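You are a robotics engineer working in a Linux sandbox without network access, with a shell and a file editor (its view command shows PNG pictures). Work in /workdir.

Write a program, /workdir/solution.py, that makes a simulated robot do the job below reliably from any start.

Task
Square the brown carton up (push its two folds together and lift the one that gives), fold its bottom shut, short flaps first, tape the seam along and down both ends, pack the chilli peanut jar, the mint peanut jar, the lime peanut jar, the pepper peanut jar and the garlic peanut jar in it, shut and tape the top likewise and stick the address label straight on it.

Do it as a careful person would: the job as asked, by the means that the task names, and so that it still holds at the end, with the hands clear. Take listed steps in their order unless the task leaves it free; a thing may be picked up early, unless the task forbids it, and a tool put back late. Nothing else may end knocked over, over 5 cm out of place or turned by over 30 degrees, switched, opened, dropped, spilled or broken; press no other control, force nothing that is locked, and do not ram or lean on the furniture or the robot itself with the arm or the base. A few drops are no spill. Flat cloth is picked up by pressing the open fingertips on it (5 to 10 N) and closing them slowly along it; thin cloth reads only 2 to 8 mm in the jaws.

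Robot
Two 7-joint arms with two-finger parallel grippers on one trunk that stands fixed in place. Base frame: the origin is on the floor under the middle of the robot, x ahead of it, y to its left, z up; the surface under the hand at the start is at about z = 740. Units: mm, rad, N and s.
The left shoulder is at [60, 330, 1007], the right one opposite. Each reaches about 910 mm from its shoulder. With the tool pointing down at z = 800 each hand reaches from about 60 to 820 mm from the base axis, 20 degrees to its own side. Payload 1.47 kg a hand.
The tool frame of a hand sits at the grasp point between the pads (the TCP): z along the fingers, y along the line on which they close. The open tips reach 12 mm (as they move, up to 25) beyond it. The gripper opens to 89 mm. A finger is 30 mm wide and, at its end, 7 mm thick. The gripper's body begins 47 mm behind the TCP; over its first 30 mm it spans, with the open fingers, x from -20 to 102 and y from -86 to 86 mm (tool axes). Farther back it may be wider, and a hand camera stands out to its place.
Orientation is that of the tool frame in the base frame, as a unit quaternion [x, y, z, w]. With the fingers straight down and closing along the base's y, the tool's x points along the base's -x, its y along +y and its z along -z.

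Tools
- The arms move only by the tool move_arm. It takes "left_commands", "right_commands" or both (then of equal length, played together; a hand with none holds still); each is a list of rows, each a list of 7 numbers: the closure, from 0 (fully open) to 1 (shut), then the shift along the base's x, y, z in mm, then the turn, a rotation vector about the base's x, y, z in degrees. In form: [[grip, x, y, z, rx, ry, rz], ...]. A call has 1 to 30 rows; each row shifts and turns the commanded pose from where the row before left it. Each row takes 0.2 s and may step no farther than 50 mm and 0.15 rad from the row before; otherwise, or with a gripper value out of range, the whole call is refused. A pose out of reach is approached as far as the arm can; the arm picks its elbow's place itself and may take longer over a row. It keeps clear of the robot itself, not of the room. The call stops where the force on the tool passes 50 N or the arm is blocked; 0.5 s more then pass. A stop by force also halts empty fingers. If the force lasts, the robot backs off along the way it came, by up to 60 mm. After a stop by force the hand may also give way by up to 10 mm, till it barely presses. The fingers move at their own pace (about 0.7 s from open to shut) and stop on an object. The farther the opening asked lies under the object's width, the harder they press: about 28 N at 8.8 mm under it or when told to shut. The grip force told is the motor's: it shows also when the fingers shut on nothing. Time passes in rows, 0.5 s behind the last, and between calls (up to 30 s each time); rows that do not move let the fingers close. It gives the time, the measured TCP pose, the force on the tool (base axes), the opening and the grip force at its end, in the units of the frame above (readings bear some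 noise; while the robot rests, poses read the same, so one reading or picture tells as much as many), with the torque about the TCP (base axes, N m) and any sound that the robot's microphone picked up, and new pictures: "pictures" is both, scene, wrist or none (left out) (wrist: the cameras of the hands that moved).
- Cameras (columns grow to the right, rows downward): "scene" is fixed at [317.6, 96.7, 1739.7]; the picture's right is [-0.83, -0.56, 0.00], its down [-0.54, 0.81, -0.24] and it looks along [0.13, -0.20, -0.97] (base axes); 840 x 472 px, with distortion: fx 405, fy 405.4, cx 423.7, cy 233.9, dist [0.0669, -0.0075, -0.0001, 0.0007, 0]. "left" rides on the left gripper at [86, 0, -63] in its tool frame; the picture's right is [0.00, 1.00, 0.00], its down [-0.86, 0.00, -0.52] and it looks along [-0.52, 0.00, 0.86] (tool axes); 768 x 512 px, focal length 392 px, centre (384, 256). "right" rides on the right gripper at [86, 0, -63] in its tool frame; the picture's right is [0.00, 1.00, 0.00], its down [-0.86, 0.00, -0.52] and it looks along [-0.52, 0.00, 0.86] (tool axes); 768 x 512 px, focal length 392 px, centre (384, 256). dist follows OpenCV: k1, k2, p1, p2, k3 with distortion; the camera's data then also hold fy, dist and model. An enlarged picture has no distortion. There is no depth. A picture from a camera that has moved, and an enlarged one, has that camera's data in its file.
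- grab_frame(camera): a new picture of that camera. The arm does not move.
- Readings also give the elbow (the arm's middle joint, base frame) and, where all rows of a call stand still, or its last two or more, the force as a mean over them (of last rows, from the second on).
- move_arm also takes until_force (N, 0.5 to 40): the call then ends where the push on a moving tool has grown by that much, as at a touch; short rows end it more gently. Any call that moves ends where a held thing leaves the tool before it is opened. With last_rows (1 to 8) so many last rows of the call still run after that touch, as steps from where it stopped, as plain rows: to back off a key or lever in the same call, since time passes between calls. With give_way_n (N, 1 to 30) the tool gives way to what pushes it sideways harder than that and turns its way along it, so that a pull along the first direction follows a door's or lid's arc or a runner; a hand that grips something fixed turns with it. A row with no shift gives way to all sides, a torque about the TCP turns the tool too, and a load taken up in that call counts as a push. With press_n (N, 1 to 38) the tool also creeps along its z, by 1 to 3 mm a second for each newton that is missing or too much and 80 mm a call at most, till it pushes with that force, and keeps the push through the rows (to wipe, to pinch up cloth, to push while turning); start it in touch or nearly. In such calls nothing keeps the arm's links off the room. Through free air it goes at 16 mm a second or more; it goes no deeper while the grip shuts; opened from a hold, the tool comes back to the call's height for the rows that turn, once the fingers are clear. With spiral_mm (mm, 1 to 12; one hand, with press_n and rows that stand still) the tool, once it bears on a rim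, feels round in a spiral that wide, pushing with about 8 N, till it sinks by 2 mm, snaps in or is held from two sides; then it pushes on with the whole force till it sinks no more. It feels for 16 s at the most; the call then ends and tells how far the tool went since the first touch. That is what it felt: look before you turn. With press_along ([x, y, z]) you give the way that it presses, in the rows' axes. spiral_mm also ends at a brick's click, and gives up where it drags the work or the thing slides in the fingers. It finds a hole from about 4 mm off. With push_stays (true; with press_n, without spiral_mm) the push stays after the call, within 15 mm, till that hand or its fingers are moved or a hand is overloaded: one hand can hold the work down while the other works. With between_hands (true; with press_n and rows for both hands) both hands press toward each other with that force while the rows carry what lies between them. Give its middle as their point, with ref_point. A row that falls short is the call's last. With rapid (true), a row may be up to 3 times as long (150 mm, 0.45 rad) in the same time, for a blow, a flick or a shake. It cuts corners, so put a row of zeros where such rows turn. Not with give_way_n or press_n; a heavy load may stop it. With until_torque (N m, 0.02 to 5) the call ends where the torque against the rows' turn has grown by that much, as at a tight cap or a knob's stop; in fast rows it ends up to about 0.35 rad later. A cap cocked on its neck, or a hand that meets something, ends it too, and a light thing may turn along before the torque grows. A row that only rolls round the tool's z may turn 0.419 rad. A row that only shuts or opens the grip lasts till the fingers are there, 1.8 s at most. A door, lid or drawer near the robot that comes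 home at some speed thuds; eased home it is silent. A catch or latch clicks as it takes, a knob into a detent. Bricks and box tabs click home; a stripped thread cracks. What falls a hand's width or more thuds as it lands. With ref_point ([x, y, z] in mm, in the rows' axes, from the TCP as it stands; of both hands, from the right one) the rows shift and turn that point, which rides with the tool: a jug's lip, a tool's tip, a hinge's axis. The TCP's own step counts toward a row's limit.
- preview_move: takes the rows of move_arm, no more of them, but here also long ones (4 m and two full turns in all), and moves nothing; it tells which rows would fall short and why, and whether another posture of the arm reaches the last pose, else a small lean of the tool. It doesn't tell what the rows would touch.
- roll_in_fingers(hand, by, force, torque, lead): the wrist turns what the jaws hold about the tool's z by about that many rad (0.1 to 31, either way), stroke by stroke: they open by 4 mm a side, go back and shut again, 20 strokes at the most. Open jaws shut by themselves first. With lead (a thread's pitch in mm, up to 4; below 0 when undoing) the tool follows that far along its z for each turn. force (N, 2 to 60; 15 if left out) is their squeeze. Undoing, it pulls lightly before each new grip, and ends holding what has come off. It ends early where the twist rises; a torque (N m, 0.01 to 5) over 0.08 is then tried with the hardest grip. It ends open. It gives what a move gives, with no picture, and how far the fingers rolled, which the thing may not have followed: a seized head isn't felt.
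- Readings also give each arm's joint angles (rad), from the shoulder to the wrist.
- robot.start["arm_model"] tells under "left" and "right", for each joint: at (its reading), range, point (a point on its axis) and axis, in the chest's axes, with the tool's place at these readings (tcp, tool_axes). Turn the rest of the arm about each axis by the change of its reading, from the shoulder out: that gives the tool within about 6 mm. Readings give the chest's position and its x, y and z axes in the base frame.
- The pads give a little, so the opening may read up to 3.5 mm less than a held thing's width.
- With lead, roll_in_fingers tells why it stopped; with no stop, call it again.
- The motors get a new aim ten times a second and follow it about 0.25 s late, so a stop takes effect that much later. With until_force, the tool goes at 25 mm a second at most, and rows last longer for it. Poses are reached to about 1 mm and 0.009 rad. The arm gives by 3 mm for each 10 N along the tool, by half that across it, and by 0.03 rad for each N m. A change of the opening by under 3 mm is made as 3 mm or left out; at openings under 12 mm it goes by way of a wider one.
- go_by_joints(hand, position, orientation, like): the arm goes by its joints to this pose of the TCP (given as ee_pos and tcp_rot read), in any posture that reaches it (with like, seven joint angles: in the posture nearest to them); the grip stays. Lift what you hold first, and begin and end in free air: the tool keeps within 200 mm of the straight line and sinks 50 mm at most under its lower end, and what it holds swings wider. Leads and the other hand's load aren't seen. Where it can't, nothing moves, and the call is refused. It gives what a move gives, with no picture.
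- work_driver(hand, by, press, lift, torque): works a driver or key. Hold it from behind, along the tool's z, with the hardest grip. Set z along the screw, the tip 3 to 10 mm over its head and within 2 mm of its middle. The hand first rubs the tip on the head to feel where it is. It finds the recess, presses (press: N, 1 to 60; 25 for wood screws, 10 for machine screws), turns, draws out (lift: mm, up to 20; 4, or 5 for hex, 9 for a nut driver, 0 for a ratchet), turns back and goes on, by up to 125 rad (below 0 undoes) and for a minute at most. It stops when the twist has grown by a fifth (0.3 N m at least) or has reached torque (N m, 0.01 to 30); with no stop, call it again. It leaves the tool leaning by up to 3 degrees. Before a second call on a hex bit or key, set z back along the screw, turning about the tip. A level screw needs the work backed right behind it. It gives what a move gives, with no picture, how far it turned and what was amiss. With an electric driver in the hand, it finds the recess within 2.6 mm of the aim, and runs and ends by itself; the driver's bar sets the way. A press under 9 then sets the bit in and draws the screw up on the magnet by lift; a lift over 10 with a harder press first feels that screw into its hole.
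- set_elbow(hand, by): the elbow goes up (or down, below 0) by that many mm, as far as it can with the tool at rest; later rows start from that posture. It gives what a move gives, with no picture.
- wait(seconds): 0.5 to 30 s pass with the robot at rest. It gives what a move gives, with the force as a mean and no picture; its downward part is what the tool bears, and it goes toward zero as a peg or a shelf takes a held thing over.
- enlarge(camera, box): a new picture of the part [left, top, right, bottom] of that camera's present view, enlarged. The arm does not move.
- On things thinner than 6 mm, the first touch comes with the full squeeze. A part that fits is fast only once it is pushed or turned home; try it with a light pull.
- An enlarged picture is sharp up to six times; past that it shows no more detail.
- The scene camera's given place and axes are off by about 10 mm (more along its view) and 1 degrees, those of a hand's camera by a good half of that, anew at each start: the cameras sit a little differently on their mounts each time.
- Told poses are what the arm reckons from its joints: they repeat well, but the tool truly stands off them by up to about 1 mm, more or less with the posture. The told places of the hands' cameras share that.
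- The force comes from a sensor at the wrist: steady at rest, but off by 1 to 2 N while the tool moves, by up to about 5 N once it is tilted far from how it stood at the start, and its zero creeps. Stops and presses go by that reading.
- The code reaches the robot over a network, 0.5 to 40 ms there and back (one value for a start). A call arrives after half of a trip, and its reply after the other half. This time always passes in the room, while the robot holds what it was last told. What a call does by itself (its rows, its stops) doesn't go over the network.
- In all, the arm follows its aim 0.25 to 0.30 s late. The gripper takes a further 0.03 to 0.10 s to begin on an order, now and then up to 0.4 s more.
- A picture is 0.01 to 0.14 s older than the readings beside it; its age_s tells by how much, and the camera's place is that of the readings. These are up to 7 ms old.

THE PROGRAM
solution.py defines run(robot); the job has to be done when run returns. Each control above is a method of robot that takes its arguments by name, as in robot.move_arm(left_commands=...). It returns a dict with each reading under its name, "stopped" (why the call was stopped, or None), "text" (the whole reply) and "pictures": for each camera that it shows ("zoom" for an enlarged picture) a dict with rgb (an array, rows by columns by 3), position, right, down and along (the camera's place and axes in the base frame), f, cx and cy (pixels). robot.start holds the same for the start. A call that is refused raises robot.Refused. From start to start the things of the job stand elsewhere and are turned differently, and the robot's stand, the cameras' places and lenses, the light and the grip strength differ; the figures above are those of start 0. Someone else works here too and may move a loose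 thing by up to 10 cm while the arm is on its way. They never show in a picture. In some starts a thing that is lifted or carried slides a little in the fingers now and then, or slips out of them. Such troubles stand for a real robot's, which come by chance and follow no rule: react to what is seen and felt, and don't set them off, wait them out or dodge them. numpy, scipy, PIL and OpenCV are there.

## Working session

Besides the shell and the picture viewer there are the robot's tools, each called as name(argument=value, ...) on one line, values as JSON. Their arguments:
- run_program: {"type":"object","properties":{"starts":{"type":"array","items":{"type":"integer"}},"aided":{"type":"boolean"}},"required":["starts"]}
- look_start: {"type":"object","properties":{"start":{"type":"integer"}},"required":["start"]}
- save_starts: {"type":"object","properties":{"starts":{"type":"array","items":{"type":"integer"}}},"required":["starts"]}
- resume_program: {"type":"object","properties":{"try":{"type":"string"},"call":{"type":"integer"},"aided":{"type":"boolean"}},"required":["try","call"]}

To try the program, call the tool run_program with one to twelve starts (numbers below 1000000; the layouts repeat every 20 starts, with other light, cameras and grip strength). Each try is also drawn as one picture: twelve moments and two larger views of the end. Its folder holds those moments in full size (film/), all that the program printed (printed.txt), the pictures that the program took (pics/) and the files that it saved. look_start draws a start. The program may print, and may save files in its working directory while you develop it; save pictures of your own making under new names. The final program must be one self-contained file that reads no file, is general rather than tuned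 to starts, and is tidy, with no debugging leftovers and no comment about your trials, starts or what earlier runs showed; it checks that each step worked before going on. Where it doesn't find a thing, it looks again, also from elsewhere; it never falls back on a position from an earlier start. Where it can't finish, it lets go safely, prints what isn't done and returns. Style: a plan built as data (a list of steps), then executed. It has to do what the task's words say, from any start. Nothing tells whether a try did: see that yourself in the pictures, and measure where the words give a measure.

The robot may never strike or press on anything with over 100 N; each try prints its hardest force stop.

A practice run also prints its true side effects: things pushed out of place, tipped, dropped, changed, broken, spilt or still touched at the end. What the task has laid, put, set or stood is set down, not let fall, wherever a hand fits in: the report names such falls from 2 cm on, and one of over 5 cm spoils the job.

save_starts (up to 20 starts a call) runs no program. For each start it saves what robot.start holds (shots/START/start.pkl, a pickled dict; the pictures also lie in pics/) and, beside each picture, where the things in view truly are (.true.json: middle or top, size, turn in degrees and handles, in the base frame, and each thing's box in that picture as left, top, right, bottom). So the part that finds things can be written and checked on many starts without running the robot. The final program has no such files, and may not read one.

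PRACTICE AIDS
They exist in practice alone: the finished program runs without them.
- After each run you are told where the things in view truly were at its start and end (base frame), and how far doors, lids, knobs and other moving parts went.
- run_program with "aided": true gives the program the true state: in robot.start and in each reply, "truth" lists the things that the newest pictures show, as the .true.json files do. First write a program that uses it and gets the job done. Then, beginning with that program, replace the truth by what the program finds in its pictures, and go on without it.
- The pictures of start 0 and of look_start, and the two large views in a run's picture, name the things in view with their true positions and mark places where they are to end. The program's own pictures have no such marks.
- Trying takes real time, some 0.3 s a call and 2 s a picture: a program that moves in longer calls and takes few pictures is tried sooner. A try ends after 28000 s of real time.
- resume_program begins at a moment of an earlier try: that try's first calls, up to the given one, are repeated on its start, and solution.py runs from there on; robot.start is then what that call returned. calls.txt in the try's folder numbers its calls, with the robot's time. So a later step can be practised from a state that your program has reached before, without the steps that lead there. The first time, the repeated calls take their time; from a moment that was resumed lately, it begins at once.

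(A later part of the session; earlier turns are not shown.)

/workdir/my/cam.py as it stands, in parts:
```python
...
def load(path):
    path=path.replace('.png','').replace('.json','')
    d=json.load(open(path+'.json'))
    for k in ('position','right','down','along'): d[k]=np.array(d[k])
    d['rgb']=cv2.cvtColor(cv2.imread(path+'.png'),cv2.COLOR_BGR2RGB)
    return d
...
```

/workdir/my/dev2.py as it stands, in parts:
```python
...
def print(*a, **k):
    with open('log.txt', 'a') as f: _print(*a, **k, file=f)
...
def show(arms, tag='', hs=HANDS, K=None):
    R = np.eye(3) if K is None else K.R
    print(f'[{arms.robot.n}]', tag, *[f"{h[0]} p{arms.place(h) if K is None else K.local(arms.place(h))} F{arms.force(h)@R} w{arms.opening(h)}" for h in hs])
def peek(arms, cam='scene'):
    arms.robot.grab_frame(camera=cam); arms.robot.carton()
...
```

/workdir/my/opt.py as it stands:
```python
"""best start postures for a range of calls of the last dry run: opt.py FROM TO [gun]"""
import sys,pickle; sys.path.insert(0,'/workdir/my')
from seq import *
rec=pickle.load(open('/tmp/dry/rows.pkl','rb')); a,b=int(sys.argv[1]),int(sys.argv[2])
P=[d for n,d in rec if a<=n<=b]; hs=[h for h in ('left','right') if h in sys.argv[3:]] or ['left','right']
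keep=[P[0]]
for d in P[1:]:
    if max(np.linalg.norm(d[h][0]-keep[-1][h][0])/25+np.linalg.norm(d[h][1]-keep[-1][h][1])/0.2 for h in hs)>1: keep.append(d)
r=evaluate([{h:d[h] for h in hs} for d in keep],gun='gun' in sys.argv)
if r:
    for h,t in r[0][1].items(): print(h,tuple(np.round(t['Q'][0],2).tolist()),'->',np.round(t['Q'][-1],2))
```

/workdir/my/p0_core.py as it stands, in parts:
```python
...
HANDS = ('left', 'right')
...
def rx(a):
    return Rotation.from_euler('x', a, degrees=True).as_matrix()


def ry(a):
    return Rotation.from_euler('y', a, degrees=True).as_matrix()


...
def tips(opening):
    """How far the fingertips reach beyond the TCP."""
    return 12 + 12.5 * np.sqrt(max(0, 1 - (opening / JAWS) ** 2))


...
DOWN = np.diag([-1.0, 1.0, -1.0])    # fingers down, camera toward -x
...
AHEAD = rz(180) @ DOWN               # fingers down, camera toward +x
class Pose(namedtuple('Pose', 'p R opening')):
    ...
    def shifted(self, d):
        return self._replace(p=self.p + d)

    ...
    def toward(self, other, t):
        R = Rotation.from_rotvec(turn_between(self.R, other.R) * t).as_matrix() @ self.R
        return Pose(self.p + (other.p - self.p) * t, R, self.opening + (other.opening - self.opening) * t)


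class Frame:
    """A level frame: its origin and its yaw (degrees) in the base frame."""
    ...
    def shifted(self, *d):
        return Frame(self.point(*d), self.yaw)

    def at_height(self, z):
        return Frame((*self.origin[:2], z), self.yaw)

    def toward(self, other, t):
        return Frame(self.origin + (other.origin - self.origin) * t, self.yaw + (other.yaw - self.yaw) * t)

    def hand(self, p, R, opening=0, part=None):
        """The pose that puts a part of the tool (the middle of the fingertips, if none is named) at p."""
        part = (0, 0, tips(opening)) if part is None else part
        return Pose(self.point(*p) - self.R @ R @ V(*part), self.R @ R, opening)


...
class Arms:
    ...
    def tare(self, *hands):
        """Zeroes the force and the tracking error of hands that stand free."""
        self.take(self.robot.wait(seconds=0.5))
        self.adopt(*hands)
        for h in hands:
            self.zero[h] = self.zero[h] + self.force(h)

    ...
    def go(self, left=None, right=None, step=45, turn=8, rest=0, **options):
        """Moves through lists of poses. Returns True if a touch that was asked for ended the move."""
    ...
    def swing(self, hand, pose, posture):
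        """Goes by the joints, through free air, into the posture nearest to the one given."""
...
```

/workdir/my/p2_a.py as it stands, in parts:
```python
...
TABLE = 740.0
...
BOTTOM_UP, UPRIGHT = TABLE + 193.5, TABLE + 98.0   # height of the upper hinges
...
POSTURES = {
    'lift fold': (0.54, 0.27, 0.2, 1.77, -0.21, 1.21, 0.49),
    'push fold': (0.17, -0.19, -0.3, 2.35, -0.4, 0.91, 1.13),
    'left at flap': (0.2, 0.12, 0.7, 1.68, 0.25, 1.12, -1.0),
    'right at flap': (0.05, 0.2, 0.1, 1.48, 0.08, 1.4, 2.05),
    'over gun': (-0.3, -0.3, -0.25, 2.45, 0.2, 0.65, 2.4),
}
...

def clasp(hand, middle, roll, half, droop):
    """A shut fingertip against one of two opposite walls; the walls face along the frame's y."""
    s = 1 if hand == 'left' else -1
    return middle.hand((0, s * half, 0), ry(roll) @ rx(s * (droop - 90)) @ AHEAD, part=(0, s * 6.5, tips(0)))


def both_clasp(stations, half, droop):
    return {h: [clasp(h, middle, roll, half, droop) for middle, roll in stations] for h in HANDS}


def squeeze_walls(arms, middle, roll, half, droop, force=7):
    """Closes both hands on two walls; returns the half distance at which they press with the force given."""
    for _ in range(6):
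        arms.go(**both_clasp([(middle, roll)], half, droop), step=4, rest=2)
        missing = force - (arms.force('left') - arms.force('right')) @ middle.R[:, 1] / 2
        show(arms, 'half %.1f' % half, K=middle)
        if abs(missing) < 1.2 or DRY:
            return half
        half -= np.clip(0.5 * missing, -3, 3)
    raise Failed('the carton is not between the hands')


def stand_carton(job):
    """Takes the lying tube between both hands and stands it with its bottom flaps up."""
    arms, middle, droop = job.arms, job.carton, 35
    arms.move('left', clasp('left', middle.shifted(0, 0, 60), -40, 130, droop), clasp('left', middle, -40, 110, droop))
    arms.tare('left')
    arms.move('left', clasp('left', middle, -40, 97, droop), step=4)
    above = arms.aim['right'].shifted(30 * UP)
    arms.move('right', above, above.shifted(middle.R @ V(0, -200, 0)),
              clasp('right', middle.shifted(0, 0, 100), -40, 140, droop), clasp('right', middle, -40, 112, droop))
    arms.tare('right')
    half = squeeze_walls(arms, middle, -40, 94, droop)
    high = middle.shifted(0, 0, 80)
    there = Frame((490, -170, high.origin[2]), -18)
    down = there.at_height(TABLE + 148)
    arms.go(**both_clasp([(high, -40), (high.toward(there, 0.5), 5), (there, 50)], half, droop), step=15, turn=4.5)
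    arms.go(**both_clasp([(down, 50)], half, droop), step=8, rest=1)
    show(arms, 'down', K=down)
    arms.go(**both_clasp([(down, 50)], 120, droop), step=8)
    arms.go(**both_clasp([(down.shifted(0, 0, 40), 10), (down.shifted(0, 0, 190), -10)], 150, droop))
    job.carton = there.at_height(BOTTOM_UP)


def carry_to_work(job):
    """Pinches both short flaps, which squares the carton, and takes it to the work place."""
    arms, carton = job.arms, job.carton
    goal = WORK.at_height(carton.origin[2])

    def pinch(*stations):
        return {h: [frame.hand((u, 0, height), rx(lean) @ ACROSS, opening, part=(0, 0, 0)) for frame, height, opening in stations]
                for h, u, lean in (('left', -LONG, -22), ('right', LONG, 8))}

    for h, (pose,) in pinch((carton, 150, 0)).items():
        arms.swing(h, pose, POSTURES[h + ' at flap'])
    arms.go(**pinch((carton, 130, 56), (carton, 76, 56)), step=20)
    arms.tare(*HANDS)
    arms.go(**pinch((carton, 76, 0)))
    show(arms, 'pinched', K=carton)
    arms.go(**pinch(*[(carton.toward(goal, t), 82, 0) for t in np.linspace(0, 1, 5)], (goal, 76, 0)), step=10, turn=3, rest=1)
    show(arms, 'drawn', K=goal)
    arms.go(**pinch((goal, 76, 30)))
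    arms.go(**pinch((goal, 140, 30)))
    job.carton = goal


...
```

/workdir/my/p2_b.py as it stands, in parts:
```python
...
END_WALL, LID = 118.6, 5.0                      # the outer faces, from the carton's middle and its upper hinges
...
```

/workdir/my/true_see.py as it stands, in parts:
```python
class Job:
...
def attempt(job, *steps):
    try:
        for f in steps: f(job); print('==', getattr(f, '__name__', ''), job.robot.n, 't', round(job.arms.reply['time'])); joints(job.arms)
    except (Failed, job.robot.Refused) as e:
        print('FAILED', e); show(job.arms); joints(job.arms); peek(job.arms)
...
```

```bash
cd /workdir; cat my/p2_b.py; cat my/dev2.py my/true_see.py my/mk.sh my/last.sh
```

```text
# ---------------------------------------------------------------- the tape gun
# The gun's own axes, from its handle: x toward the head, y toward the roll, z up as it lies.

ROLLER, ROLLER_RADIUS = V(235.5, -33.5, 0), 12.0
GUN_TAKEN = V(45, 0, 1), ry(-24) @ DOWN        # the TCP on the lying gun
GUN_HELD = V(41.3, -0.3, -3), ry(-37.3) @ DOWN  # and once the gun has settled against the hand
END_WALL, LID = 118.6, 5.0                      # the outer faces, from the carton's middle and its upper hinges
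LEG = 66.0


def gun_axes(tilt):
    """The gun upright over the seam; with a positive tilt its head points toward the far end."""
    return np.stack([V(sin(tilt), 0, -cos(tilt)), V(cos(tilt), 0, sin(tilt)), V(0, -1, 0)], 1)


def roller_at(carton, u, z, tilt, push=(0, 0), longer=0):
    """The pose that has the roller at u, z over the seam while the carton bears on it with the force given."""
    G = gun_axes(tilt)
    lever = G @ (ROLLER + V(longer, 0, 0) - GUN_HELD[0])
    force, soft = V(push[0], 0, push[1]), unit(np.cross(lever, V(0, 1, 0)))
    give = 1.5 * (force @ soft) * soft + 0.55 * force
    return Pose(carton.point(*(V(u, 0, z) - give - lever)), carton.R @ G @ GUN_HELD[1], 0)


def take_gun(job):
    arms, gun = job.arms, job.gun

    def grasp(up, opening):
        return gun.hand(GUN_TAKEN[0] + up * UP, GUN_TAKEN[1], opening, part=(0, 0, 0))

    arms.swing('right', grasp(200, 0), POSTURES['over gun'])
    arms.move('right', grasp(80, 54), grasp(15, 54))
    arms.tare('right')
    arms.move('right', grasp(0, 54), step=5)
    arms.set_jaws('right', 0)
    arms.move('right', grasp(60, 0), step=8, rest=2)
    arms.holds['right'] = 'tape gun'
    show(arms, 'gun', ['right'])
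    arms.move('right', grasp(250, 0), *gun_way(job.carton), step=25, turn=5.5)


def gun_way(carton):
    """The stations at which the gun is turned from lying to upright."""
    return [Pose(V(500, -450, 1130), rz(90) @ ry(11) @ rx(-30) @ GUN_HELD[1], 0), roller_at(carton, 175, 20, -38)]


def seam_station(s):
    """The roller's middle and the outward normal (degrees from the far wall's) at s, in mm along the strip from its middle."""
    arc = ROLLER_RADIUS * np.pi / 2
    beyond = abs(s) - END_WALL
    lean = np.clip(beyond / arc, 0, 1) * 90
    u, z = min(abs(s), END_WALL) + ROLLER_RADIUS * sin(lean), LID + ROLLER_RADIUS * cos(lean) - max(0, beyond - arc)
    return np.sign(s) * u, z, 90 - np.sign(s) * lean


CORNER = END_WALL + ROLLER_RADIUS * np.pi / 2
STRIP_END = CORNER + LEG
TILTS = (-STRIP_END, -CORNER, -END_WALL, -80, 0, END_WALL, CORNER, STRIP_END), (75, 72, 28, 15, 0, 0, -35, -38)


class Roller:
    """Rolls the gun along the strip and keeps its push by correcting where the carton is taken to be."""

    def __init__(self, arms, carton):
        self.arms, self.carton, self.off = arms, carton, np.zeros(2)

    def pose(self, s, force, gap=0, tilt=None):
        u, z, angle = seam_station(s)
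        normal = V(cos(angle), sin(angle))
        u, z = V(u, z) + self.off + gap * normal
        return roller_at(self.carton, u, z, np.interp(s, *TILTS) if tilt is None else tilt, force * normal)

    def roll(self, *stations, force):
        """Returns once the roller presses at the last station."""
        angle = seam_station(stations[-1])[2]
        normal = V(cos(angle), sin(angle))
        for _ in range(7):
            self.arms.move('right', *[self.pose(s, force) for s in stations], step=6, turn=3, rest=1)
            felt = (self.arms.force('right') @ self.carton.R)[::2] @ normal
            print('[%d] s %.0f felt %.1f' % (self.arms.robot.n, stations[-1], felt), self.off, self.arms.force('right') @ self.carton.R, self.arms.opening('right'), 'left', self.arms.force('left') @ self.carton.R)
            if DRY: return
            self.off -= normal * np.clip((force - felt) * np.interp(angle, [0, 90, 180], [1.0, 0.45, 1.0]), -3, 3.5)
            if felt > 0.75 * force:
                return
            stations = stations[-1:]
        raise Failed('the roller does not meet the carton')


def tape_seam(job, begin=0):
    """Runs one strip up the far end, along the seam and down the near end, and cuts it."""
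    arms, carton = job.arms, job.carton
    roller = job.roller = Roller(arms, carton)

    def brace(z):
        return carton.hand((-40, 66, z), rx(-42) @ ACROSS, part=(-15, 0, tips(0)))

    if begin == 0:
        arms.press('left', -UP, 18)
        arms.move('right', roller.pose(STRIP_END, 0, 14), step=20, turn=5)
        arms.tare('right')
        for stations in ([STRIP_END], [CORNER + 35], [CORNER + 4], [CORNER, CORNER - 9]):
            roller.roll(*stations, force=6)
        for stations in ([END_WALL + 4, END_WALL - 4], [85], [45]):
            roller.roll(*stations, force=7)
        arms.move('left', arms.aim['left'].shifted(20 * UP), brace(25), brace(8), step=15)
        arms.tare('left')
        arms.move('left', brace(-4), step=4, rest=2)
        arms.press('left', -UP, 18)
        for stations in ([0, -20], [-80]):
            roller.roll(*stations, force=7)
    roller.roll(-END_WALL + 10, force=7)
    for stations in ([-END_WALL, -END_WALL - 4], [-END_WALL - 9], [-END_WALL - 14], [-CORNER], [-CORNER - 10], [-CORNER - 35], [-STRIP_END]):
        roller.roll(*stations, force=6)


def cut_tape(job):
    arms, roller = job.arms, job.roller
    for tilt, force in ((55, 5), (46, 4.5), (42, 4), (39, 3), (36, 2)):
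        arms.heard = ''
        arms.move('right', roller.pose(-STRIP_END, force, tilt=tilt), step=5, turn=2.5, rest=1)
        show(arms, f'cut {tilt}', K=job.carton)
        if 'snap' in arms.heard:
            break
    arms.move('right', roller.pose(-STRIP_END, 0, 35, tilt), step=8)


def put_gun_back(job):
    arms, gun, carton = job.arms, job.gun, job.carton

    def grasp(up, opening):
        return gun.hand(GUN_TAKEN[0] + up * UP, GUN_TAKEN[1], opening, part=(0, 0, 0))

    here = arms.aim['left']
    arms.move('left', here.shifted(20 * UP), here.shifted(V(-60, 170, 110)))
    arms.move('right', roller_at(carton, -170, 50, 25), roller_at(carton, 0, 60, 0), roller_at(carton, 150, 60, -30),
              gun_way(carton)[0], grasp(250, 0), grasp(60, 0), step=25, turn=5.5)
    arms.holds['right'] = None
    arms.move('right', grasp(1, 0), step=8, rest=1)
    show(arms, 'gun down', ['right'])
    arms.set_jaws('right', 54)
    arms.move('right', grasp(40, 54), grasp(220, 54), step=25)

import json, time as _time
np.set_printoptions(precision=1, suppress=True, linewidth=200)
KNOWN = ('time:', 'left_', 'right_', 'chest', 'left joints allow', 'right joints allow')
class Log:
    def __init__(s, robot):
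        s._r = robot; s.n = 0; s.start = robot.start; s.Refused = robot.Refused; s.truth = {}
        s._take(robot.start)
    def _take(s, r):
        s.seen = []
        for t in r.get('truth', []) or []:
            s.truth[t['name']] = t; s.seen.append(t['name'])
    def __getattr__(s, name):
        f = getattr(s._r, name)
        def call(**kw):
            r = f(**kw); s.n += 1; s._take(r)
            with open('states.jsonl', 'a') as fh: fh.write(json.dumps({'n': s.n, 'call': name, **{k: v for k, v in r.items() if k not in ('pictures', 'text')}}) + '\n')
            extra = [l for l in r['text'].split('\n') if l and not l.startswith(KNOWN) and 'so far' not in l]
            if extra and name not in ('enlarge','grab_frame'): print(f'   [{s.n} {name}]', ' | '.join(extra).replace('; the commanded pose is now the measured one','').replace('the force on the tool changed by as much as was asked','touch').split('; the commanded')[0][:300])
            return r
        return call
    def carton(s):
        T = s.truth; c = T.get('brown carton') if 'brown carton' in s.seen else None
        o = f"   [{s.n}] carton {c['centre']} yaw {c['yaw']} tilt {c['tilt']} " if c else f'   [{s.n}] '
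        c = T.get('brown carton inside') if 'brown carton inside' in s.seen else None
        if c: o += f"in {c['top']} "
        for n in sorted(s.seen, key=lambda n: n.split()[::-1]):
            t = T[n]
            if 'now' in t:
                w = n.split()[2:]
                o += ' ' + w[0][0].upper() + {'wall': 'w', 'top': 't', 'bottom': 'b'}[w[1]] + f"={t['now']:.0f}"
        print(o.replace('.0',''))
_print = print
def print(*a, **k):
    with open('log.txt', 'a') as f: _print(*a, **k, file=f)
DRY = 'DRY' in globals()
def show(arms, tag='', hs=HANDS, K=None):
    R = np.eye(3) if K is None else K.R
    print(f'[{arms.robot.n}]', tag, *[f"{h[0]} p{arms.place(h) if K is None else K.local(arms.place(h))} F{arms.force(h)@R} w{arms.opening(h)}" for h in hs])
def peek(arms, cam='scene'):
    arms.robot.grab_frame(camera=cam); arms.robot.carton()
def joints(arms):
    print('   q', *[np.round(arms.reply[h + '_joint angles'], 2).tolist() for h in HANDS])
class Job:
    def __init__(s, robot):
        s.robot = Log(robot); s.arms = Arms(s.robot)
        for h in HANDS:
            if s.arms.aim[h].opening < 30: s.arms.aim[h] = s.arms.aim[h].opened(0)
def true_flat(job):
    if DRY:
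        d = json.load(open(f'/workdir/shots/{TRY}/pics/000_scene.true.json')); T = {t['name']: t for t in (d if isinstance(d, list) else d['things'])}
    else: T = job.robot.truth
    t = T['brown carton']; job.carton = Frame((*t['centre'][:2], TABLE), t['yaw'] + 90)
def true_standing(job, z=None):
    z = z or job.carton.origin[2]
    if DRY: job.carton = job.carton.at_height(z); return
    for cam in ('scene', 'left', 'right'):
        peek(job.arms, cam)
        if 'brown carton inside' in job.robot.seen and 'brown carton back wall' in job.robot.seen: break
    T = job.robot.truth; t = dict(T['brown carton inside']); t['top'] = (V(*T['brown carton']['centre']) + V(*T['brown carton back wall']['centre'])) / 2
    yaw = job.carton.yaw + wrap(t['yaw'] - job.carton.yaw, 180)
    print('   true', t['top'], yaw, 'expected', job.carton.origin, job.carton.yaw)
    job.carton = Frame((*t['top'][:2], z), yaw)
def attempt(job, *steps):
    try:
        for f in steps: f(job); print('==', getattr(f, '__name__', ''), job.robot.n, 't', round(job.arms.reply['time'])); joints(job.arms)
    except (Failed, job.robot.Refused) as e:
        print('FAILED', e); show(job.arms); joints(job.arms); peek(job.arms)
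def true_gun(job):
    job.gun = Frame((411, -552, 769), 0)
def held(job, z, left=None):
    job.carton = WORK.at_height(z); true_standing(job)
    if left: job.arms.zero['left'] = V(*job.arms.reply['left_contact_force']) - V(0, 0, left); job.arms.aim['left'] = job.arms.aim['left'].shifted(-0.4 * left * UP)
def camera_at(target, distance, yaw, pitch, opening=0):
    R = rz(yaw) @ ry(31.15 - pitch) @ DOWN
    return Pose(V(*target) - R @ V(-0.517, 0, 0.856) * distance - R @ V(86, 0, -63), R, opening)
#!/bin/bash
# usage: my/mk.sh TRY CALL [calls to draw] < tail.py
cd /workdir; cat my/p0_core.py my/p2_*.py my/dev2.py my/true_see.py - > solution.py; python3 my/fake.py "$@"
#!/bin/bash
d=$(ls -d /workdir/runs/* | tail -1); echo $d; cat $d/log.txt | cut -c1-${1:-190}; tail -5 $d/printed.txt
```

View /workdir/start0/pics/000_scene.png

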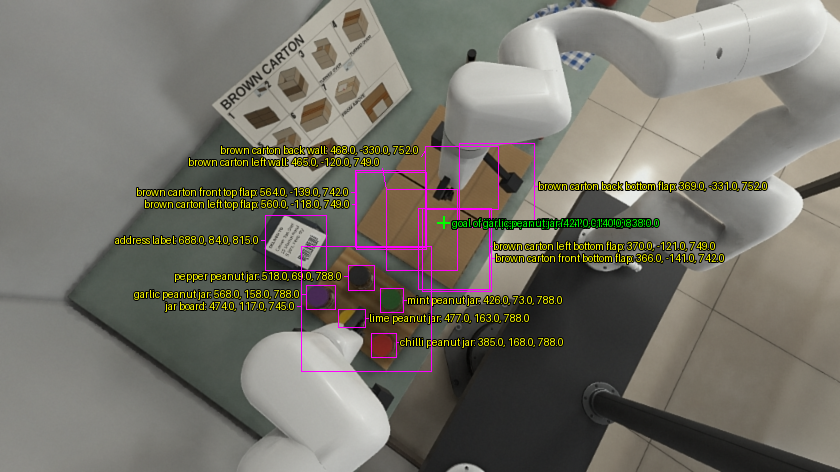

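```bash
cd /workdir; cat my/seq.py | head -70; cat > my/p2_c.py <<'EOF'
# ---------------------------------------------------------------- turning over, packing


def quarter_turn(arms, middle, there, roll, half, droop):
    """Clasps the carton between two walls, lifts it, rolls it by a quarter turn and sets it down."""
    arms.go(**both_clasp([(middle, roll)], half + 16, droop), step=20)
    arms.tare(*HANDS)
    held = squeeze_walls(arms, middle, roll, half - 3, droop)
    start, end = middle.at_height(TABLE + 178), there.at_height(TABLE + 178)
    arms.go(**both_clasp([(start, roll), (start.toward(end, 0.5), roll + 45), (end, roll + 90)], held, droop), step=15, turn=4.5)
    arms.go(**both_clasp([(there.shifted(0, 0, 20), roll + 90)], held, droop), step=15)
    arms.go(**both_clasp([(there, roll + 90)], held, droop), step=5, rest=1)
    show(arms, 'down', K=there); peek(arms)
    arms.go(**both_clasp([(there, roll + 90)], half + 20, droop), step=8)


def turn_over(job):
    """Turns the carton onto its taped bottom, in two quarter turns about its long axis."""
    arms, carton = job.arms, job.carton
    middle = Frame((*carton.origin[:2], TABLE + 130), carton.yaw + 90)
    lying = Frame((470, -205, TABLE + 97), 18)
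    standing = lying.at_height(TABLE + 68)
    for h, (pose,) in both_clasp([(middle.shifted(0, 0, 130), -40)], END_WALL + 40, 42).items():
        arms.swing(h, pose, POSTURES[h + ' at end'])
    quarter_turn(arms, middle, lying, -40, END_WALL, 42)
    arms.go(**both_clasp([(lying.shifted(0, 0, 40), 40), (lying.shifted(0, 0, 40), -45)], END_WALL + 22, 46))
    quarter_turn(arms, lying, standing, -55, END_WALL, 46)
    arms.go(**both_clasp([(standing.shifted(0, 0, 40), 25), (standing.shifted(0, 0, 190), 0)], END_WALL + 40, 46))
    job.carton = Frame((*lying.origin[:2], UPRIGHT), lying.yaw - 90)
EOF
sed -i "s/    'over gun':/    'left at end': (0.54, 0.27, 0.2, 1.77, -0.21, 1.21, 0.49),\n    'right at end': (0.05, 0.2, 0.1, 1.48, 0.08, 1.4, -1.0),\n    'over gun':/" my/p2_a.py
tail -12 runs/045_start15/calls.txt | cut -c1-150
my/mk.sh 045_start15 129 <<'EOF'
def run(robot):
    job=Job(robot); job.carton=Frame((520,-154,BOTTOM_UP),-44)
    attempt(job, turn_over)
EOF
python3 my/opt.py 3 100
```

```text
import sys; sys.path.insert(0,'/workdir/my')
from plan import *
exec(open('/workdir/my/gun.py').read())
def null(h,q,ref=None):
    J=fk(h,q)[2].copy(); J[:3]/=300; n=np.linalg.svd(J)[2][-1]; return n*np.sign(n[2] if ref is None else n@ref)
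def manifold(h,q,n=5,step=0.3):
    p,R=fk(h,q)[:2]; out=[q]
    for sg in (1,-1):
        a=q; ref=sg*null(h,q)
        for i in range(n):
            ref=null(h,a,ref); a,e=ik(h,p,R,a+step*ref)
            if e>1: break
            out.append(a)
    return out
def dense(poses,step=40,turn=0.2):
    """poses: list of dict hand->(p,R,w); returns the same, finer"""
    out=[poses[0]]
    for a,b in zip(poses,poses[1:]):
        n=1
        for h in a: n=max(n,int(np.linalg.norm(a[h][0]-b[h][0])/step)+1,int(Rot.from_matrix(b[h][1]@a[h][1].T).magnitude()/turn)+1)
        for i in range(1,n+1):
            out.append({h:(a[h][0]+(b[h][0]-a[h][0])*i/n,Rot.from_rotvec(Rot.from_matrix(b[h][1]@a[h][1].T).as_rotvec()*i/n).as_matrix()@a[h][1],a[h][2]+(b[h][2]-a[h][2])*i/n) for h in a})
    return out
def seed(h,p,R):
    best=None
    for j7 in (-2.4,-0.8,0.8,2.4):
      for j5 in (0,1.2,-1.2):
        q,e=ik(h,p,R,[0.3 if h=='left' else 0,0,0,2,j5,1.2,j7],it=8,k=0.1,pref=np.array([0.3 if h=='left' else 0,0,0,2,0,1.2,0])); q,e=ik(h,p,R,q)
        c=e*10+abs(q[2])+0.3*abs(q[4])+0.1*abs(q[6])+(q[5]<0)*3+(abs(q[6])>2.9)*2
        if best is None or c<best[0]: best=(c,q)
    return best[1]
def track(h,q,D,extra={}):
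    Q=[];E=0
    for d in D:
        q,e=ik(h,d[h][0],d[h][1],q); Q.append(q); E=max(E,e)
        if e>3: return None
    Q=np.array(Q); m=np.minimum(Q-LO,HI-Q); m[:,3]=np.minimum(m[:,3],Q[:,3]-0.6)
    w=min((worst(clear(h,q,d[h][2],maxlink=7,extra=extra)) for q,d in zip(Q,D)),key=lambda t:t[1]); sc=min(self_clear(h,q,d[h][2]) for q,d in zip(Q,D))
    return dict(Q=Q,lim=m.min(),j=m.min(0).argmin()+1,world=w,self=sc,score=min(m.min()*200,w[1]*1.5,sc-20))
def guncaps(p,R):
    G=R@RG.T; f=lambda *a: p+G@(V(*a)-GP)
    return [(f(-50,0,0),f(70,0,0),14,9),(f(110,27,0),f(150,27,0),32,9),(f(130,7,0),f(130,47,0),32,9),(f(150,0,0),f(230,-28,0),22,9)]
def pairc(ql,qr,d,gun):
    P,r,L=seg_pts(caps('left',ql,d['left'][2]),25); Q,s,M=seg_pts(caps('right',qr,d['right'][2])+(guncaps(*d['right'][:2]) if gun else []),25)
    D=np.linalg.norm(P[:,None]-Q[None],axis=2)-r[:,None]-s[None]-35*(np.minimum(L[:,None],M[None])<7); i=np.unravel_index(D.argmin(),D.shape)
    return round(D.min()),int(L[i[0]]),int(M[i[1]])
def evaluate(poses,gun=False,extra={},top=3,v=True):
    D=dense(poses); T={}
    for h in D[0]:
        c=[track(h,q,D,extra) for q in manifold(h,seed(h,*D[0][h][:2]))]; T[h]=sorted([t for t in c if t],key=lambda t:-t['score'])[:top]
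        if not T[h]: print(h,'unreachable'); return None
    best=None
    if len(T)==1: h=list(T)[0]; best=(T[h][0]['score'],{h:T[h][0]},None)
    else:
      for a in T['left']:
        for b in T['right']:
            pc=min(pairc(x,y,d,gun)+(i,) for i,(x,y,d) in enumerate(zip(a['Q'],b['Q'],D))); s=min(a['score'],b['score'],pc[0]*1.5)
            if best is None or s>best[0]: best=(s,{'left':a,'right':b},pc)
    if v: print(f'score {best[0]:.0f}',*[f"| {h[0]} lim {t['lim']:.2f} j{t['j']} self {t['self']:.0f} {t['world']} q0 {np.round(t['Q'][0],1)}" for h,t in best[1].items()],'| pair',best[2],len(D),flush=True)
    return best,D
def draw(res,idx,boxes=[],gun=False,s=0.3):
    best,D=res; ims=[]
    for i in idx:
        it=[caps(h,t['Q'][i],D[i][h][2]) for h,t in best[1].items()]+([guncaps(*D[i]['right'][:2])] if gun else [])
        ims.append(view(it,list(WORLD.values())[:5]+[WORLD['mast']]+boxes,s))
    cv2.imwrite('/workdir/my/a.png',np.vstack(ims))
120 223.6 s move_arm
121 224.8 s move_arm
122 226.3 s move_arm
123 228.1 s move_arm
124 234.8 s move_arm
125 241.4 s move_arm
126 244.9 s move_arm
127 248.1 s move_arm
128 249.9 s move_arm
129 252.5 s move_arm
130 258.9 s move_arm
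131 258.9 s grab_frame
call 1 swing left: far from like [-0.08, -0.56, 0.96, 2.55, -1.07, 0.21, 2.46]
call 2 swing left: far from like [-0.08, -0.56, 0.96, 2.55, -1.07, 0.21, 2.46]
call 3 swing right: far from like [-0.34, 0.79, 0.12, 1.04, 0.81, 1.85, -1.34]
call 4: left limit 0.0 j7 row 5; left mast -1.0 link 3 row 6
call 6: left limit 0.0 j7 row 0; left mast 0.0 link 3 row 0
call 7: left limit 0.0 j7 row 0; left UNREACHABLE -92.97 row 25 [436. -71. 925.] q[-2.2 -0.8  2.5  2.  -1.3 -1.5  3. ]
call 8: left UNREACHABLE -88.58 row 0 [436. -71. 913.] q[-2.2 -0.8  2.5  2.  -1.3 -1.5  3. ]; left limit 0.02 j7 row 4; left jars -12.0 link 7 row 3
call 9: left UNREACHABLE -49.48 row 0 [436. -71. 859.] q[-2.3 -1.   2.5  1.8 -1.3 -1.6  3. ]; left limit 0.02 j7 row 4; left jars -10.0 link 7 row 0
call 11: left UNREACHABLE -39.43 row 0 [433. -64. 844.] q[-2.3 -1.   2.5  1.8 -1.3 -1.6  3. ]; left limit 0.01 j3 row 2; left jars -23.0 link 7 row 2
call 12: left UNREACHABLE -84.73 row 2 [426. -49. 887.] q[-1.9 -0.9  2.   1.9 -1.4 -1.6  3. ]; left limit 0.02 j7 row 2; left jars -17.0 link 7 row 0; left jump -0.84 row 2; left mast -16.0 link 2 row 12
call 13: left mast -25.0 link 3 row 2
call 15: left mast -25.0 link 3 row 0
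call 16: left mast -22.0 link 3 row 0; left limit 0.0 j7 row 22; left UNREACHABLE -47.34 row 26 [435. -72. 929.] q[-2.5 -0.6  2.8  1.9 -1.7 -1.2  3. ]
call 17: left UNREACHABLE -39.37 row 0 [435. -72. 914.] q[-2.5 -0.7  2.8  1.9 -1.7 -1.2  3. ]; left limit 0.0 j7 row 0; left jars 8.0 link 7 row 4
call 18: left UNREACHABLE -2.7 row 0 [435. -72. 834.] q[-2.4 -0.9  2.6  1.7 -1.6 -1.3  3. ]; left limit 0.0 j7 row 0; left jars 5.0 link 7 row 0
dry ok 21 calls 41 s {'left': array([-1.4, -0.4,  1.7,  2. , -1.8, -1. ,  3. ]), 'right': array([-0.3,  0.3, -0.1,  1.6,  0.6,  1.8, -0.8])}
score -141 | l lim 0.03 j7 self 87 ('wall', -94, 3) q0 [ 1.1 -0.3 -0.   2.5 -1.5  0.7  2.7] | r lim 0.43 j4 self 84 ('gun', 32, 7) q0 [-0.4  0.8  0.2  1.   0.8  1.8 -1.3] | pair (138, 5, 1, 4) 59
left (1.06, -0.28, -0.03, 2.5, -1.5, 0.66, 2.68) -> [ 2.08 -0.91 -1.3   2.4  -1.04  0.5   1.72]
right (-0.35, 0.79, 0.15, 1.04, 0.79, 1.84, -1.33) -> [-0.38  0.33 -0.02  1.58  0.57  1.76 -0.76]
```

```bash
cd /workdir; python3 - <<'EOF'
import json
for s in range(20):
    T={}
    for c in ('scene','left','right'):
        d=json.load(open(f'shots/{s}/pics/000_{c}.true.json'))
        for t in d['things']: T[t['name']]=t
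    o=f'{s:2d} '
    for n in ('chilli','mint','lime','pepper','garlic'):
        t=T.get(n+' peanut jar'); o+= (f"{t['centre'][0]:4.0f},{t['centre'][1]:4.0f} " if t else '    -     ')
    t=T.get('address label'); o+= f"| lab {t['centre']} {t['yaw']} " if t else '| -'
    t=T.get('brown carton'); o+= f"| c {t['centre'][:2]} {t['yaw']}" if t else '| -'
    print(o)
print([ (k,v) for k,v in T['address label'].items()], T['chilli peanut jar'], T.keys())
EOF
```

```text
 0  385, 168  426,  73  477, 163  518,  69  568, 158 | lab [688.0, 84.0, 815.0] -83.0 | c [465.0, -140.0] -89.0
 1  387, 189  418,  91  478, 175  509,  77  569, 161 | lab [690.0, 71.0, 815.0] -91.0 | c [506.0, -117.0] -86.0
 2  382, 171  418,  74  473, 161  509,  65  565, 151 | lab [697.0, 82.0, 815.0] -84.0 | c [467.0, -127.0] -84.0
 3  373, 166  419,  74  465, 166  511,  74  557, 166 | lab [683.0, 87.0, 815.0] -87.0 | c [448.0, -147.0] -100.0
 4  373, 177  409,  81  464, 168  501,  72  556, 159 | lab [681.0, 124.0, 815.0] -91.0 | c [490.0, -135.0] -79.0
 5  363, 168  411,  77  455, 171  503,  80  547, 173 | lab [696.0, 90.0, 815.0] -98.0 | c [506.0, -149.0] -85.0
 6  353, 171  395,  77  445, 168  487,  74  537, 164 | lab [691.0, 98.0, 815.0] -87.0 | c [448.0, -125.0] -79.0
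 7  369, 176  404,  79  461, 165  495,  69  552, 154 | lab [683.0, 86.0, 815.0] -84.0 | c [500.0, -157.0] -89.0
 8  347, 170  389,  76  439, 166  481,  72  531, 162 | lab [673.0, 81.0, 815.0] -96.0 | c [444.0, -131.0] -84.0
 9  374, 161  423,  71  466, 164  515,  74  558, 167 | lab [682.0, 132.0, 815.0] -108.0 | c [469.0, -143.0] -87.0
10  372, 175  411,  80  464, 168  503,  73  556, 161 | lab [694.0, 107.0, 815.0] -114.0 | c [477.0, -149.0] -65.0
11  364, 183  399,  86  456, 171  490,  75  547, 160 | lab [702.0, 68.0, 815.0] -88.0 | c [483.0, -135.0] -77.0
12  362, 178  404,  84  454, 174  496,  80  546, 170 | lab [699.0, 108.0, 815.0] -58.0 | c [493.0, -118.0] -90.0
13  377, 159  428,  70  469, 164  520,  75  561, 169 | lab [669.0, 78.0, 815.0] -81.0 | c [463.0, -138.0] -101.0
14  343, 166  389,  74  435, 166  481,  74  527, 166 | lab [695.0, 72.0, 815.0] -90.0 | c [452.0, -151.0] -76.0
15  373, 166  419,  74  465, 166  511,  74  557, 166 | lab [669.0, 85.0, 815.0] -90.0 | c [475.0, -125.0] -90.0
16  373, 166  419,  74  465, 166  511,  74  557, 166 | lab [669.0, 85.0, 815.0] -90.0 | c [475.0, -125.0] -90.0
17  373, 166  419,  74  465, 166  511,  74  557, 166 | lab [669.0, 85.0, 815.0] -90.0 | c [475.0, -125.0] -90.0
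18  373, 166  419,  74  465, 166  511,  74  557, 166 | lab [669.0, 85.0, 815.0] -90.0 | c [475.0, -125.0] -90.0
19  373, 166  419,  74  465, 166  511,  74  557, 166 | lab [669.0, 85.0, 815.0] -90.0 | c [475.0, -125.0] -90.0
[('name', 'address label'), ('centre', [669.0, 85.0, 815.0]), ('size', [91.0, 114.0, 0.0]), ('yaw', -90.0), ('tilt', 0), ('foot_top_z', [814.0, 816.0]), ('box', [500, 341, 592, 405])] {'name': 'chilli peanut jar', 'centre': [373.0, 166.0, 788.0], 'size': [52.0, 52.0, 76.0], 'yaw': -99.0, 'tilt': 0, 'foot_top_z': [750.0, 826.0], 'box': [641, 94, 753, 168]} dict_keys(['brown carton', 'chilli peanut jar', 'brown carton inside', 'mint peanut jar', 'lime peanut jar', 'pepper peanut jar', 'garlic peanut jar', 'address label', 'brown carton left bottom flap', 'brown carton front bottom flap', 'jar board', 'brown carton left wall', 'brown carton back bottom flap', 'brown carton left top flap', 'brown carton back wall', 'brown carton front top flap'])
```

```bash
cd /workdir; python3 - <<'EOF'
import re
s=open('my/p2_a.py').read()
s=s.replace('''def clasp(hand, middle, roll, half, droop):
    """A shut fingertip against one of two opposite walls; the walls face along the frame's y."""
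    s = 1 if hand == 'left' else -1
    return middle.hand((0, s * half, 0), ry(roll) @ rx(s * (droop - 90)) @ AHEAD, part=(0, s * 6.5, tips(0)))


def both_clasp(stations, half, droop):
    return {h: [clasp(h, middle, roll, half, droop) for middle, roll in stations] for h in HANDS}
''','''Clasp = namedtuple('Clasp', 'droop left right')    # how far the hands point down, and where their cameras face


def clasp(hand, middle, roll, half, style):
    """A shut fingertip against one of two opposite walls; the walls face along the frame's y."""
    s, R = 1 if hand == 'left' else -1, getattr(style, hand)
    return middle.hand((0, s * half, 0), ry(roll) @ rx(s * (style.droop - 90)) @ R, part=(0, s * 6.5 * -R[1, 1], tips(0)))


def both_clasp(stations, half, style):
    return {h: [clasp(h, middle, roll, half, style) for middle, roll in stations] for h in HANDS}
''')
s=s.replace("def squeeze_walls(arms, middle, roll, half, droop, force=7):","def squeeze_walls(arms, middle, roll, half, style, force=7):").replace("both_clasp([(middle, roll)], half, droop), step=4, rest=2)","both_clasp([(middle, roll)], half, style), step=4, rest=2)")
a=s.index('def stand_carton'); b=s.index('def carry_to_work')
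s=s[:a]+s[a:b].replace('job.carton, 35','job.carton, Clasp(35, AHEAD, AHEAD)').replace('droop','style')+s[b:]
open('my/p2_a.py','w').write(s)
s=open('my/p2_c.py').read()
s=s.replace('droop','style').replace(', 42)',', style)').replace(', 46)',', style)').replace("    for h, (pose,) in both","    style = STYLE\n    for h, (pose,) in both")
open('my/p2_c.py','w').write(s)
EOF
python3 -c "
import numpy as np
from scipy.spatial.transform import Rotation as R
print(R.from_euler('z',180,degrees=True).as_matrix()@np.diag([-1,1,-1]))"
for st in "45, DOWN, AHEAD" "45, DOWN, DOWN" "40, DOWN, DOWN"; do echo $st; my/mk.sh 045_start15 129 >/dev/null <<EOF
STYLE=Clasp($st)
def run(robot):
    job=Job(robot); job.carton=Frame((520,-154,BOTTOM_UP),-44)
    attempt(job, turn_over)
EOF
python3 my/opt.py 5 100; done
```

```text
[[ 1.0000000e+00 -1.2246468e-16  0.0000000e+00]
 [-1.2246468e-16 -1.0000000e+00  0.0000000e+00]
 [ 0.0000000e+00  0.0000000e+00 -1.0000000e+00]]
45, DOWN, AHEAD
score 2 | l lim 0.43 j5 self 84 ('jars', 1, 7) q0 [ 0.6  0.1  0.4  2.4 -1.8  0.7 -0.1] | r lim 0.40 j4 self 84 ('gun', 31, 7) q0 [-0.3  0.8  0.1  1.4  0.8  1.5 -1.6] | pair (130, 5, 1, 1) 55
left (0.64, 0.12, 0.39, 2.4, -1.81, 0.73, -0.06) -> [-0.03  0.11  0.51  1.98 -2.28 -0.65  0.18]
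right (-0.3, 0.75, 0.11, 1.43, 0.8, 1.53, -1.58) -> [-0.38  0.34 -0.02  1.58  0.58  1.77 -0.77]
45, DOWN, DOWN
score -6 | l lim 0.43 j5 self 84 ('jars', 1, 7) q0 [ 0.6  0.1  0.4  2.4 -1.8  0.7 -0.1] | r lim 0.06 j7 self 61 ('gun', -4, 7) q0 [-0.3  0.7  0.1  1.4  0.8  1.5  1.6] | pair (131, 5, 1, 1) 55
left (0.64, 0.12, 0.39, 2.4, -1.81, 0.73, -0.06) -> [-0.03  0.11  0.51  1.98 -2.28 -0.65  0.18]
right (-0.26, 0.75, 0.06, 1.43, 0.82, 1.55, 1.55) -> [-0.34  0.34 -0.08  1.57  0.59  1.78  2.36]
40, DOWN, DOWN
score -16 | l lim 0.27 j5 self 84 ('wall', -11, 3) q0 [-0.2  0.3  1.2  2.5 -2.   0.9 -0. ] | r lim 0.05 j7 self 62 ('gun', -8, 7) q0 [-0.3  0.8  0.1  1.3  0.8  1.7  1.6] | pair (145, 5, 1, 1) 54
left (-0.17, 0.27, 1.22, 2.46, -2.03, 0.91, -0.0) -> [-0.61  0.14  1.06  2.11 -2.1  -0.58 -0.06]
right (-0.29, 0.85, 0.1, 1.29, 0.79, 1.65, 1.59) -> [-0.38  0.39 -0.06  1.54  0.64  1.84  2.35]
```

```bash
cd /workdir; python3 - <<'EOF'
s=open('my/p2_c.py').read()
s=s.replace("    style = STYLE\n","    style = Clasp(45, DOWN, AHEAD)\n").replace("Frame((470, -205, TABLE + 97), 18)","Frame((470, -218, TABLE + 97), 20)")
s=s.replace("    arms.go(**both_clasp([(there, roll + 90)], half + 20, style), step=8)\n","    arms.go(**both_clasp([(there, roll + 90)], half + 6, style), step=5)\n    arms.go(**both_clasp([(there.shifted(0, 0, 40), roll + 80)], half + 22, style), step=20)\n")
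s=s.replace("[(lying.shifted(0, 0, 40), 40), (lying.shifted(0, 0, 40), -45)]","[(lying.shifted(0, 0, 40), -45)]").replace("[(standing.shifted(0, 0, 40), 25), (standing.shifted(0, 0, 190), 0)]","[(standing.shifted(0, 0, 190), 0)]")
open('my/p2_c.py','w').write(s)
s=open('my/p2_a.py').read()
s=s.replace("'left at end': (0.54, 0.27, 0.2, 1.77, -0.21, 1.21, 0.49)","'left at end': (0.64, 0.12, 0.39, 2.4, -1.81, 0.73, -0.06)").replace("'right at end': (0.05, 0.2, 0.1, 1.48, 0.08, 1.4, -1.0)","'right at end': (-0.3, 0.75, 0.11, 1.43, 0.8, 1.53, -1.58)")
open('my/p2_a.py','w').write(s)
EOF
my/mk.sh 045_start15 130 3 6 15 <<EOF
def run(robot):
    job=Job(robot); job.carton=Frame((520,-154,BOTTOM_UP),-44)
    attempt(job, turn_over, true_standing)
EOF
python3 my/opt.py 2 100
```

```text
call 12: left jump -0.98 row 5
call 16: left limit 0.07 j7 row 5; left wall -54.0 link 3 row 27
call 17: left wall -53.0 link 3 row 0
call 18: left wall -48.0 link 3 row 0; left jars 10.0 link 4 row 3
call 20: left jars 10.0 link 4 row 0; left wall -54.0 link 3 row 1
call 21: left wall -60.0 link 3 row 2
call 22: left wall -64.0 link 3 row 3
dry ok 22 calls 39 s {'left': array([-1.1,  0.7,  1.9,  2.4, -0.9,  0.3, -1.5]), 'right': array([-0.4,  0.4, -0. ,  1.5,  0.6,  1.8, -0.8])}
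score 40 | l lim 0.40 j6 self 79 ('jars', 27, 7) q0 [ 1.4 -0.3 -0.3  2.5 -1.4  0.8 -0.5] | r lim 0.28 j4 self 84 ('gun', 29, 7) q0 [-0.3  0.7  0.1  1.1  0.8  1.8 -1.4] | pair (129, 5, 1, 4) 60
left (1.36, -0.28, -0.29, 2.46, -1.45, 0.77, -0.53) -> [ 0.3   0.09  0.22  1.99 -2.26 -0.62  0.24]
right (-0.34, 0.72, 0.13, 1.13, 0.8, 1.78, -1.36) -> [-0.4   0.39 -0.01  1.5   0.56  1.82 -0.79]
```

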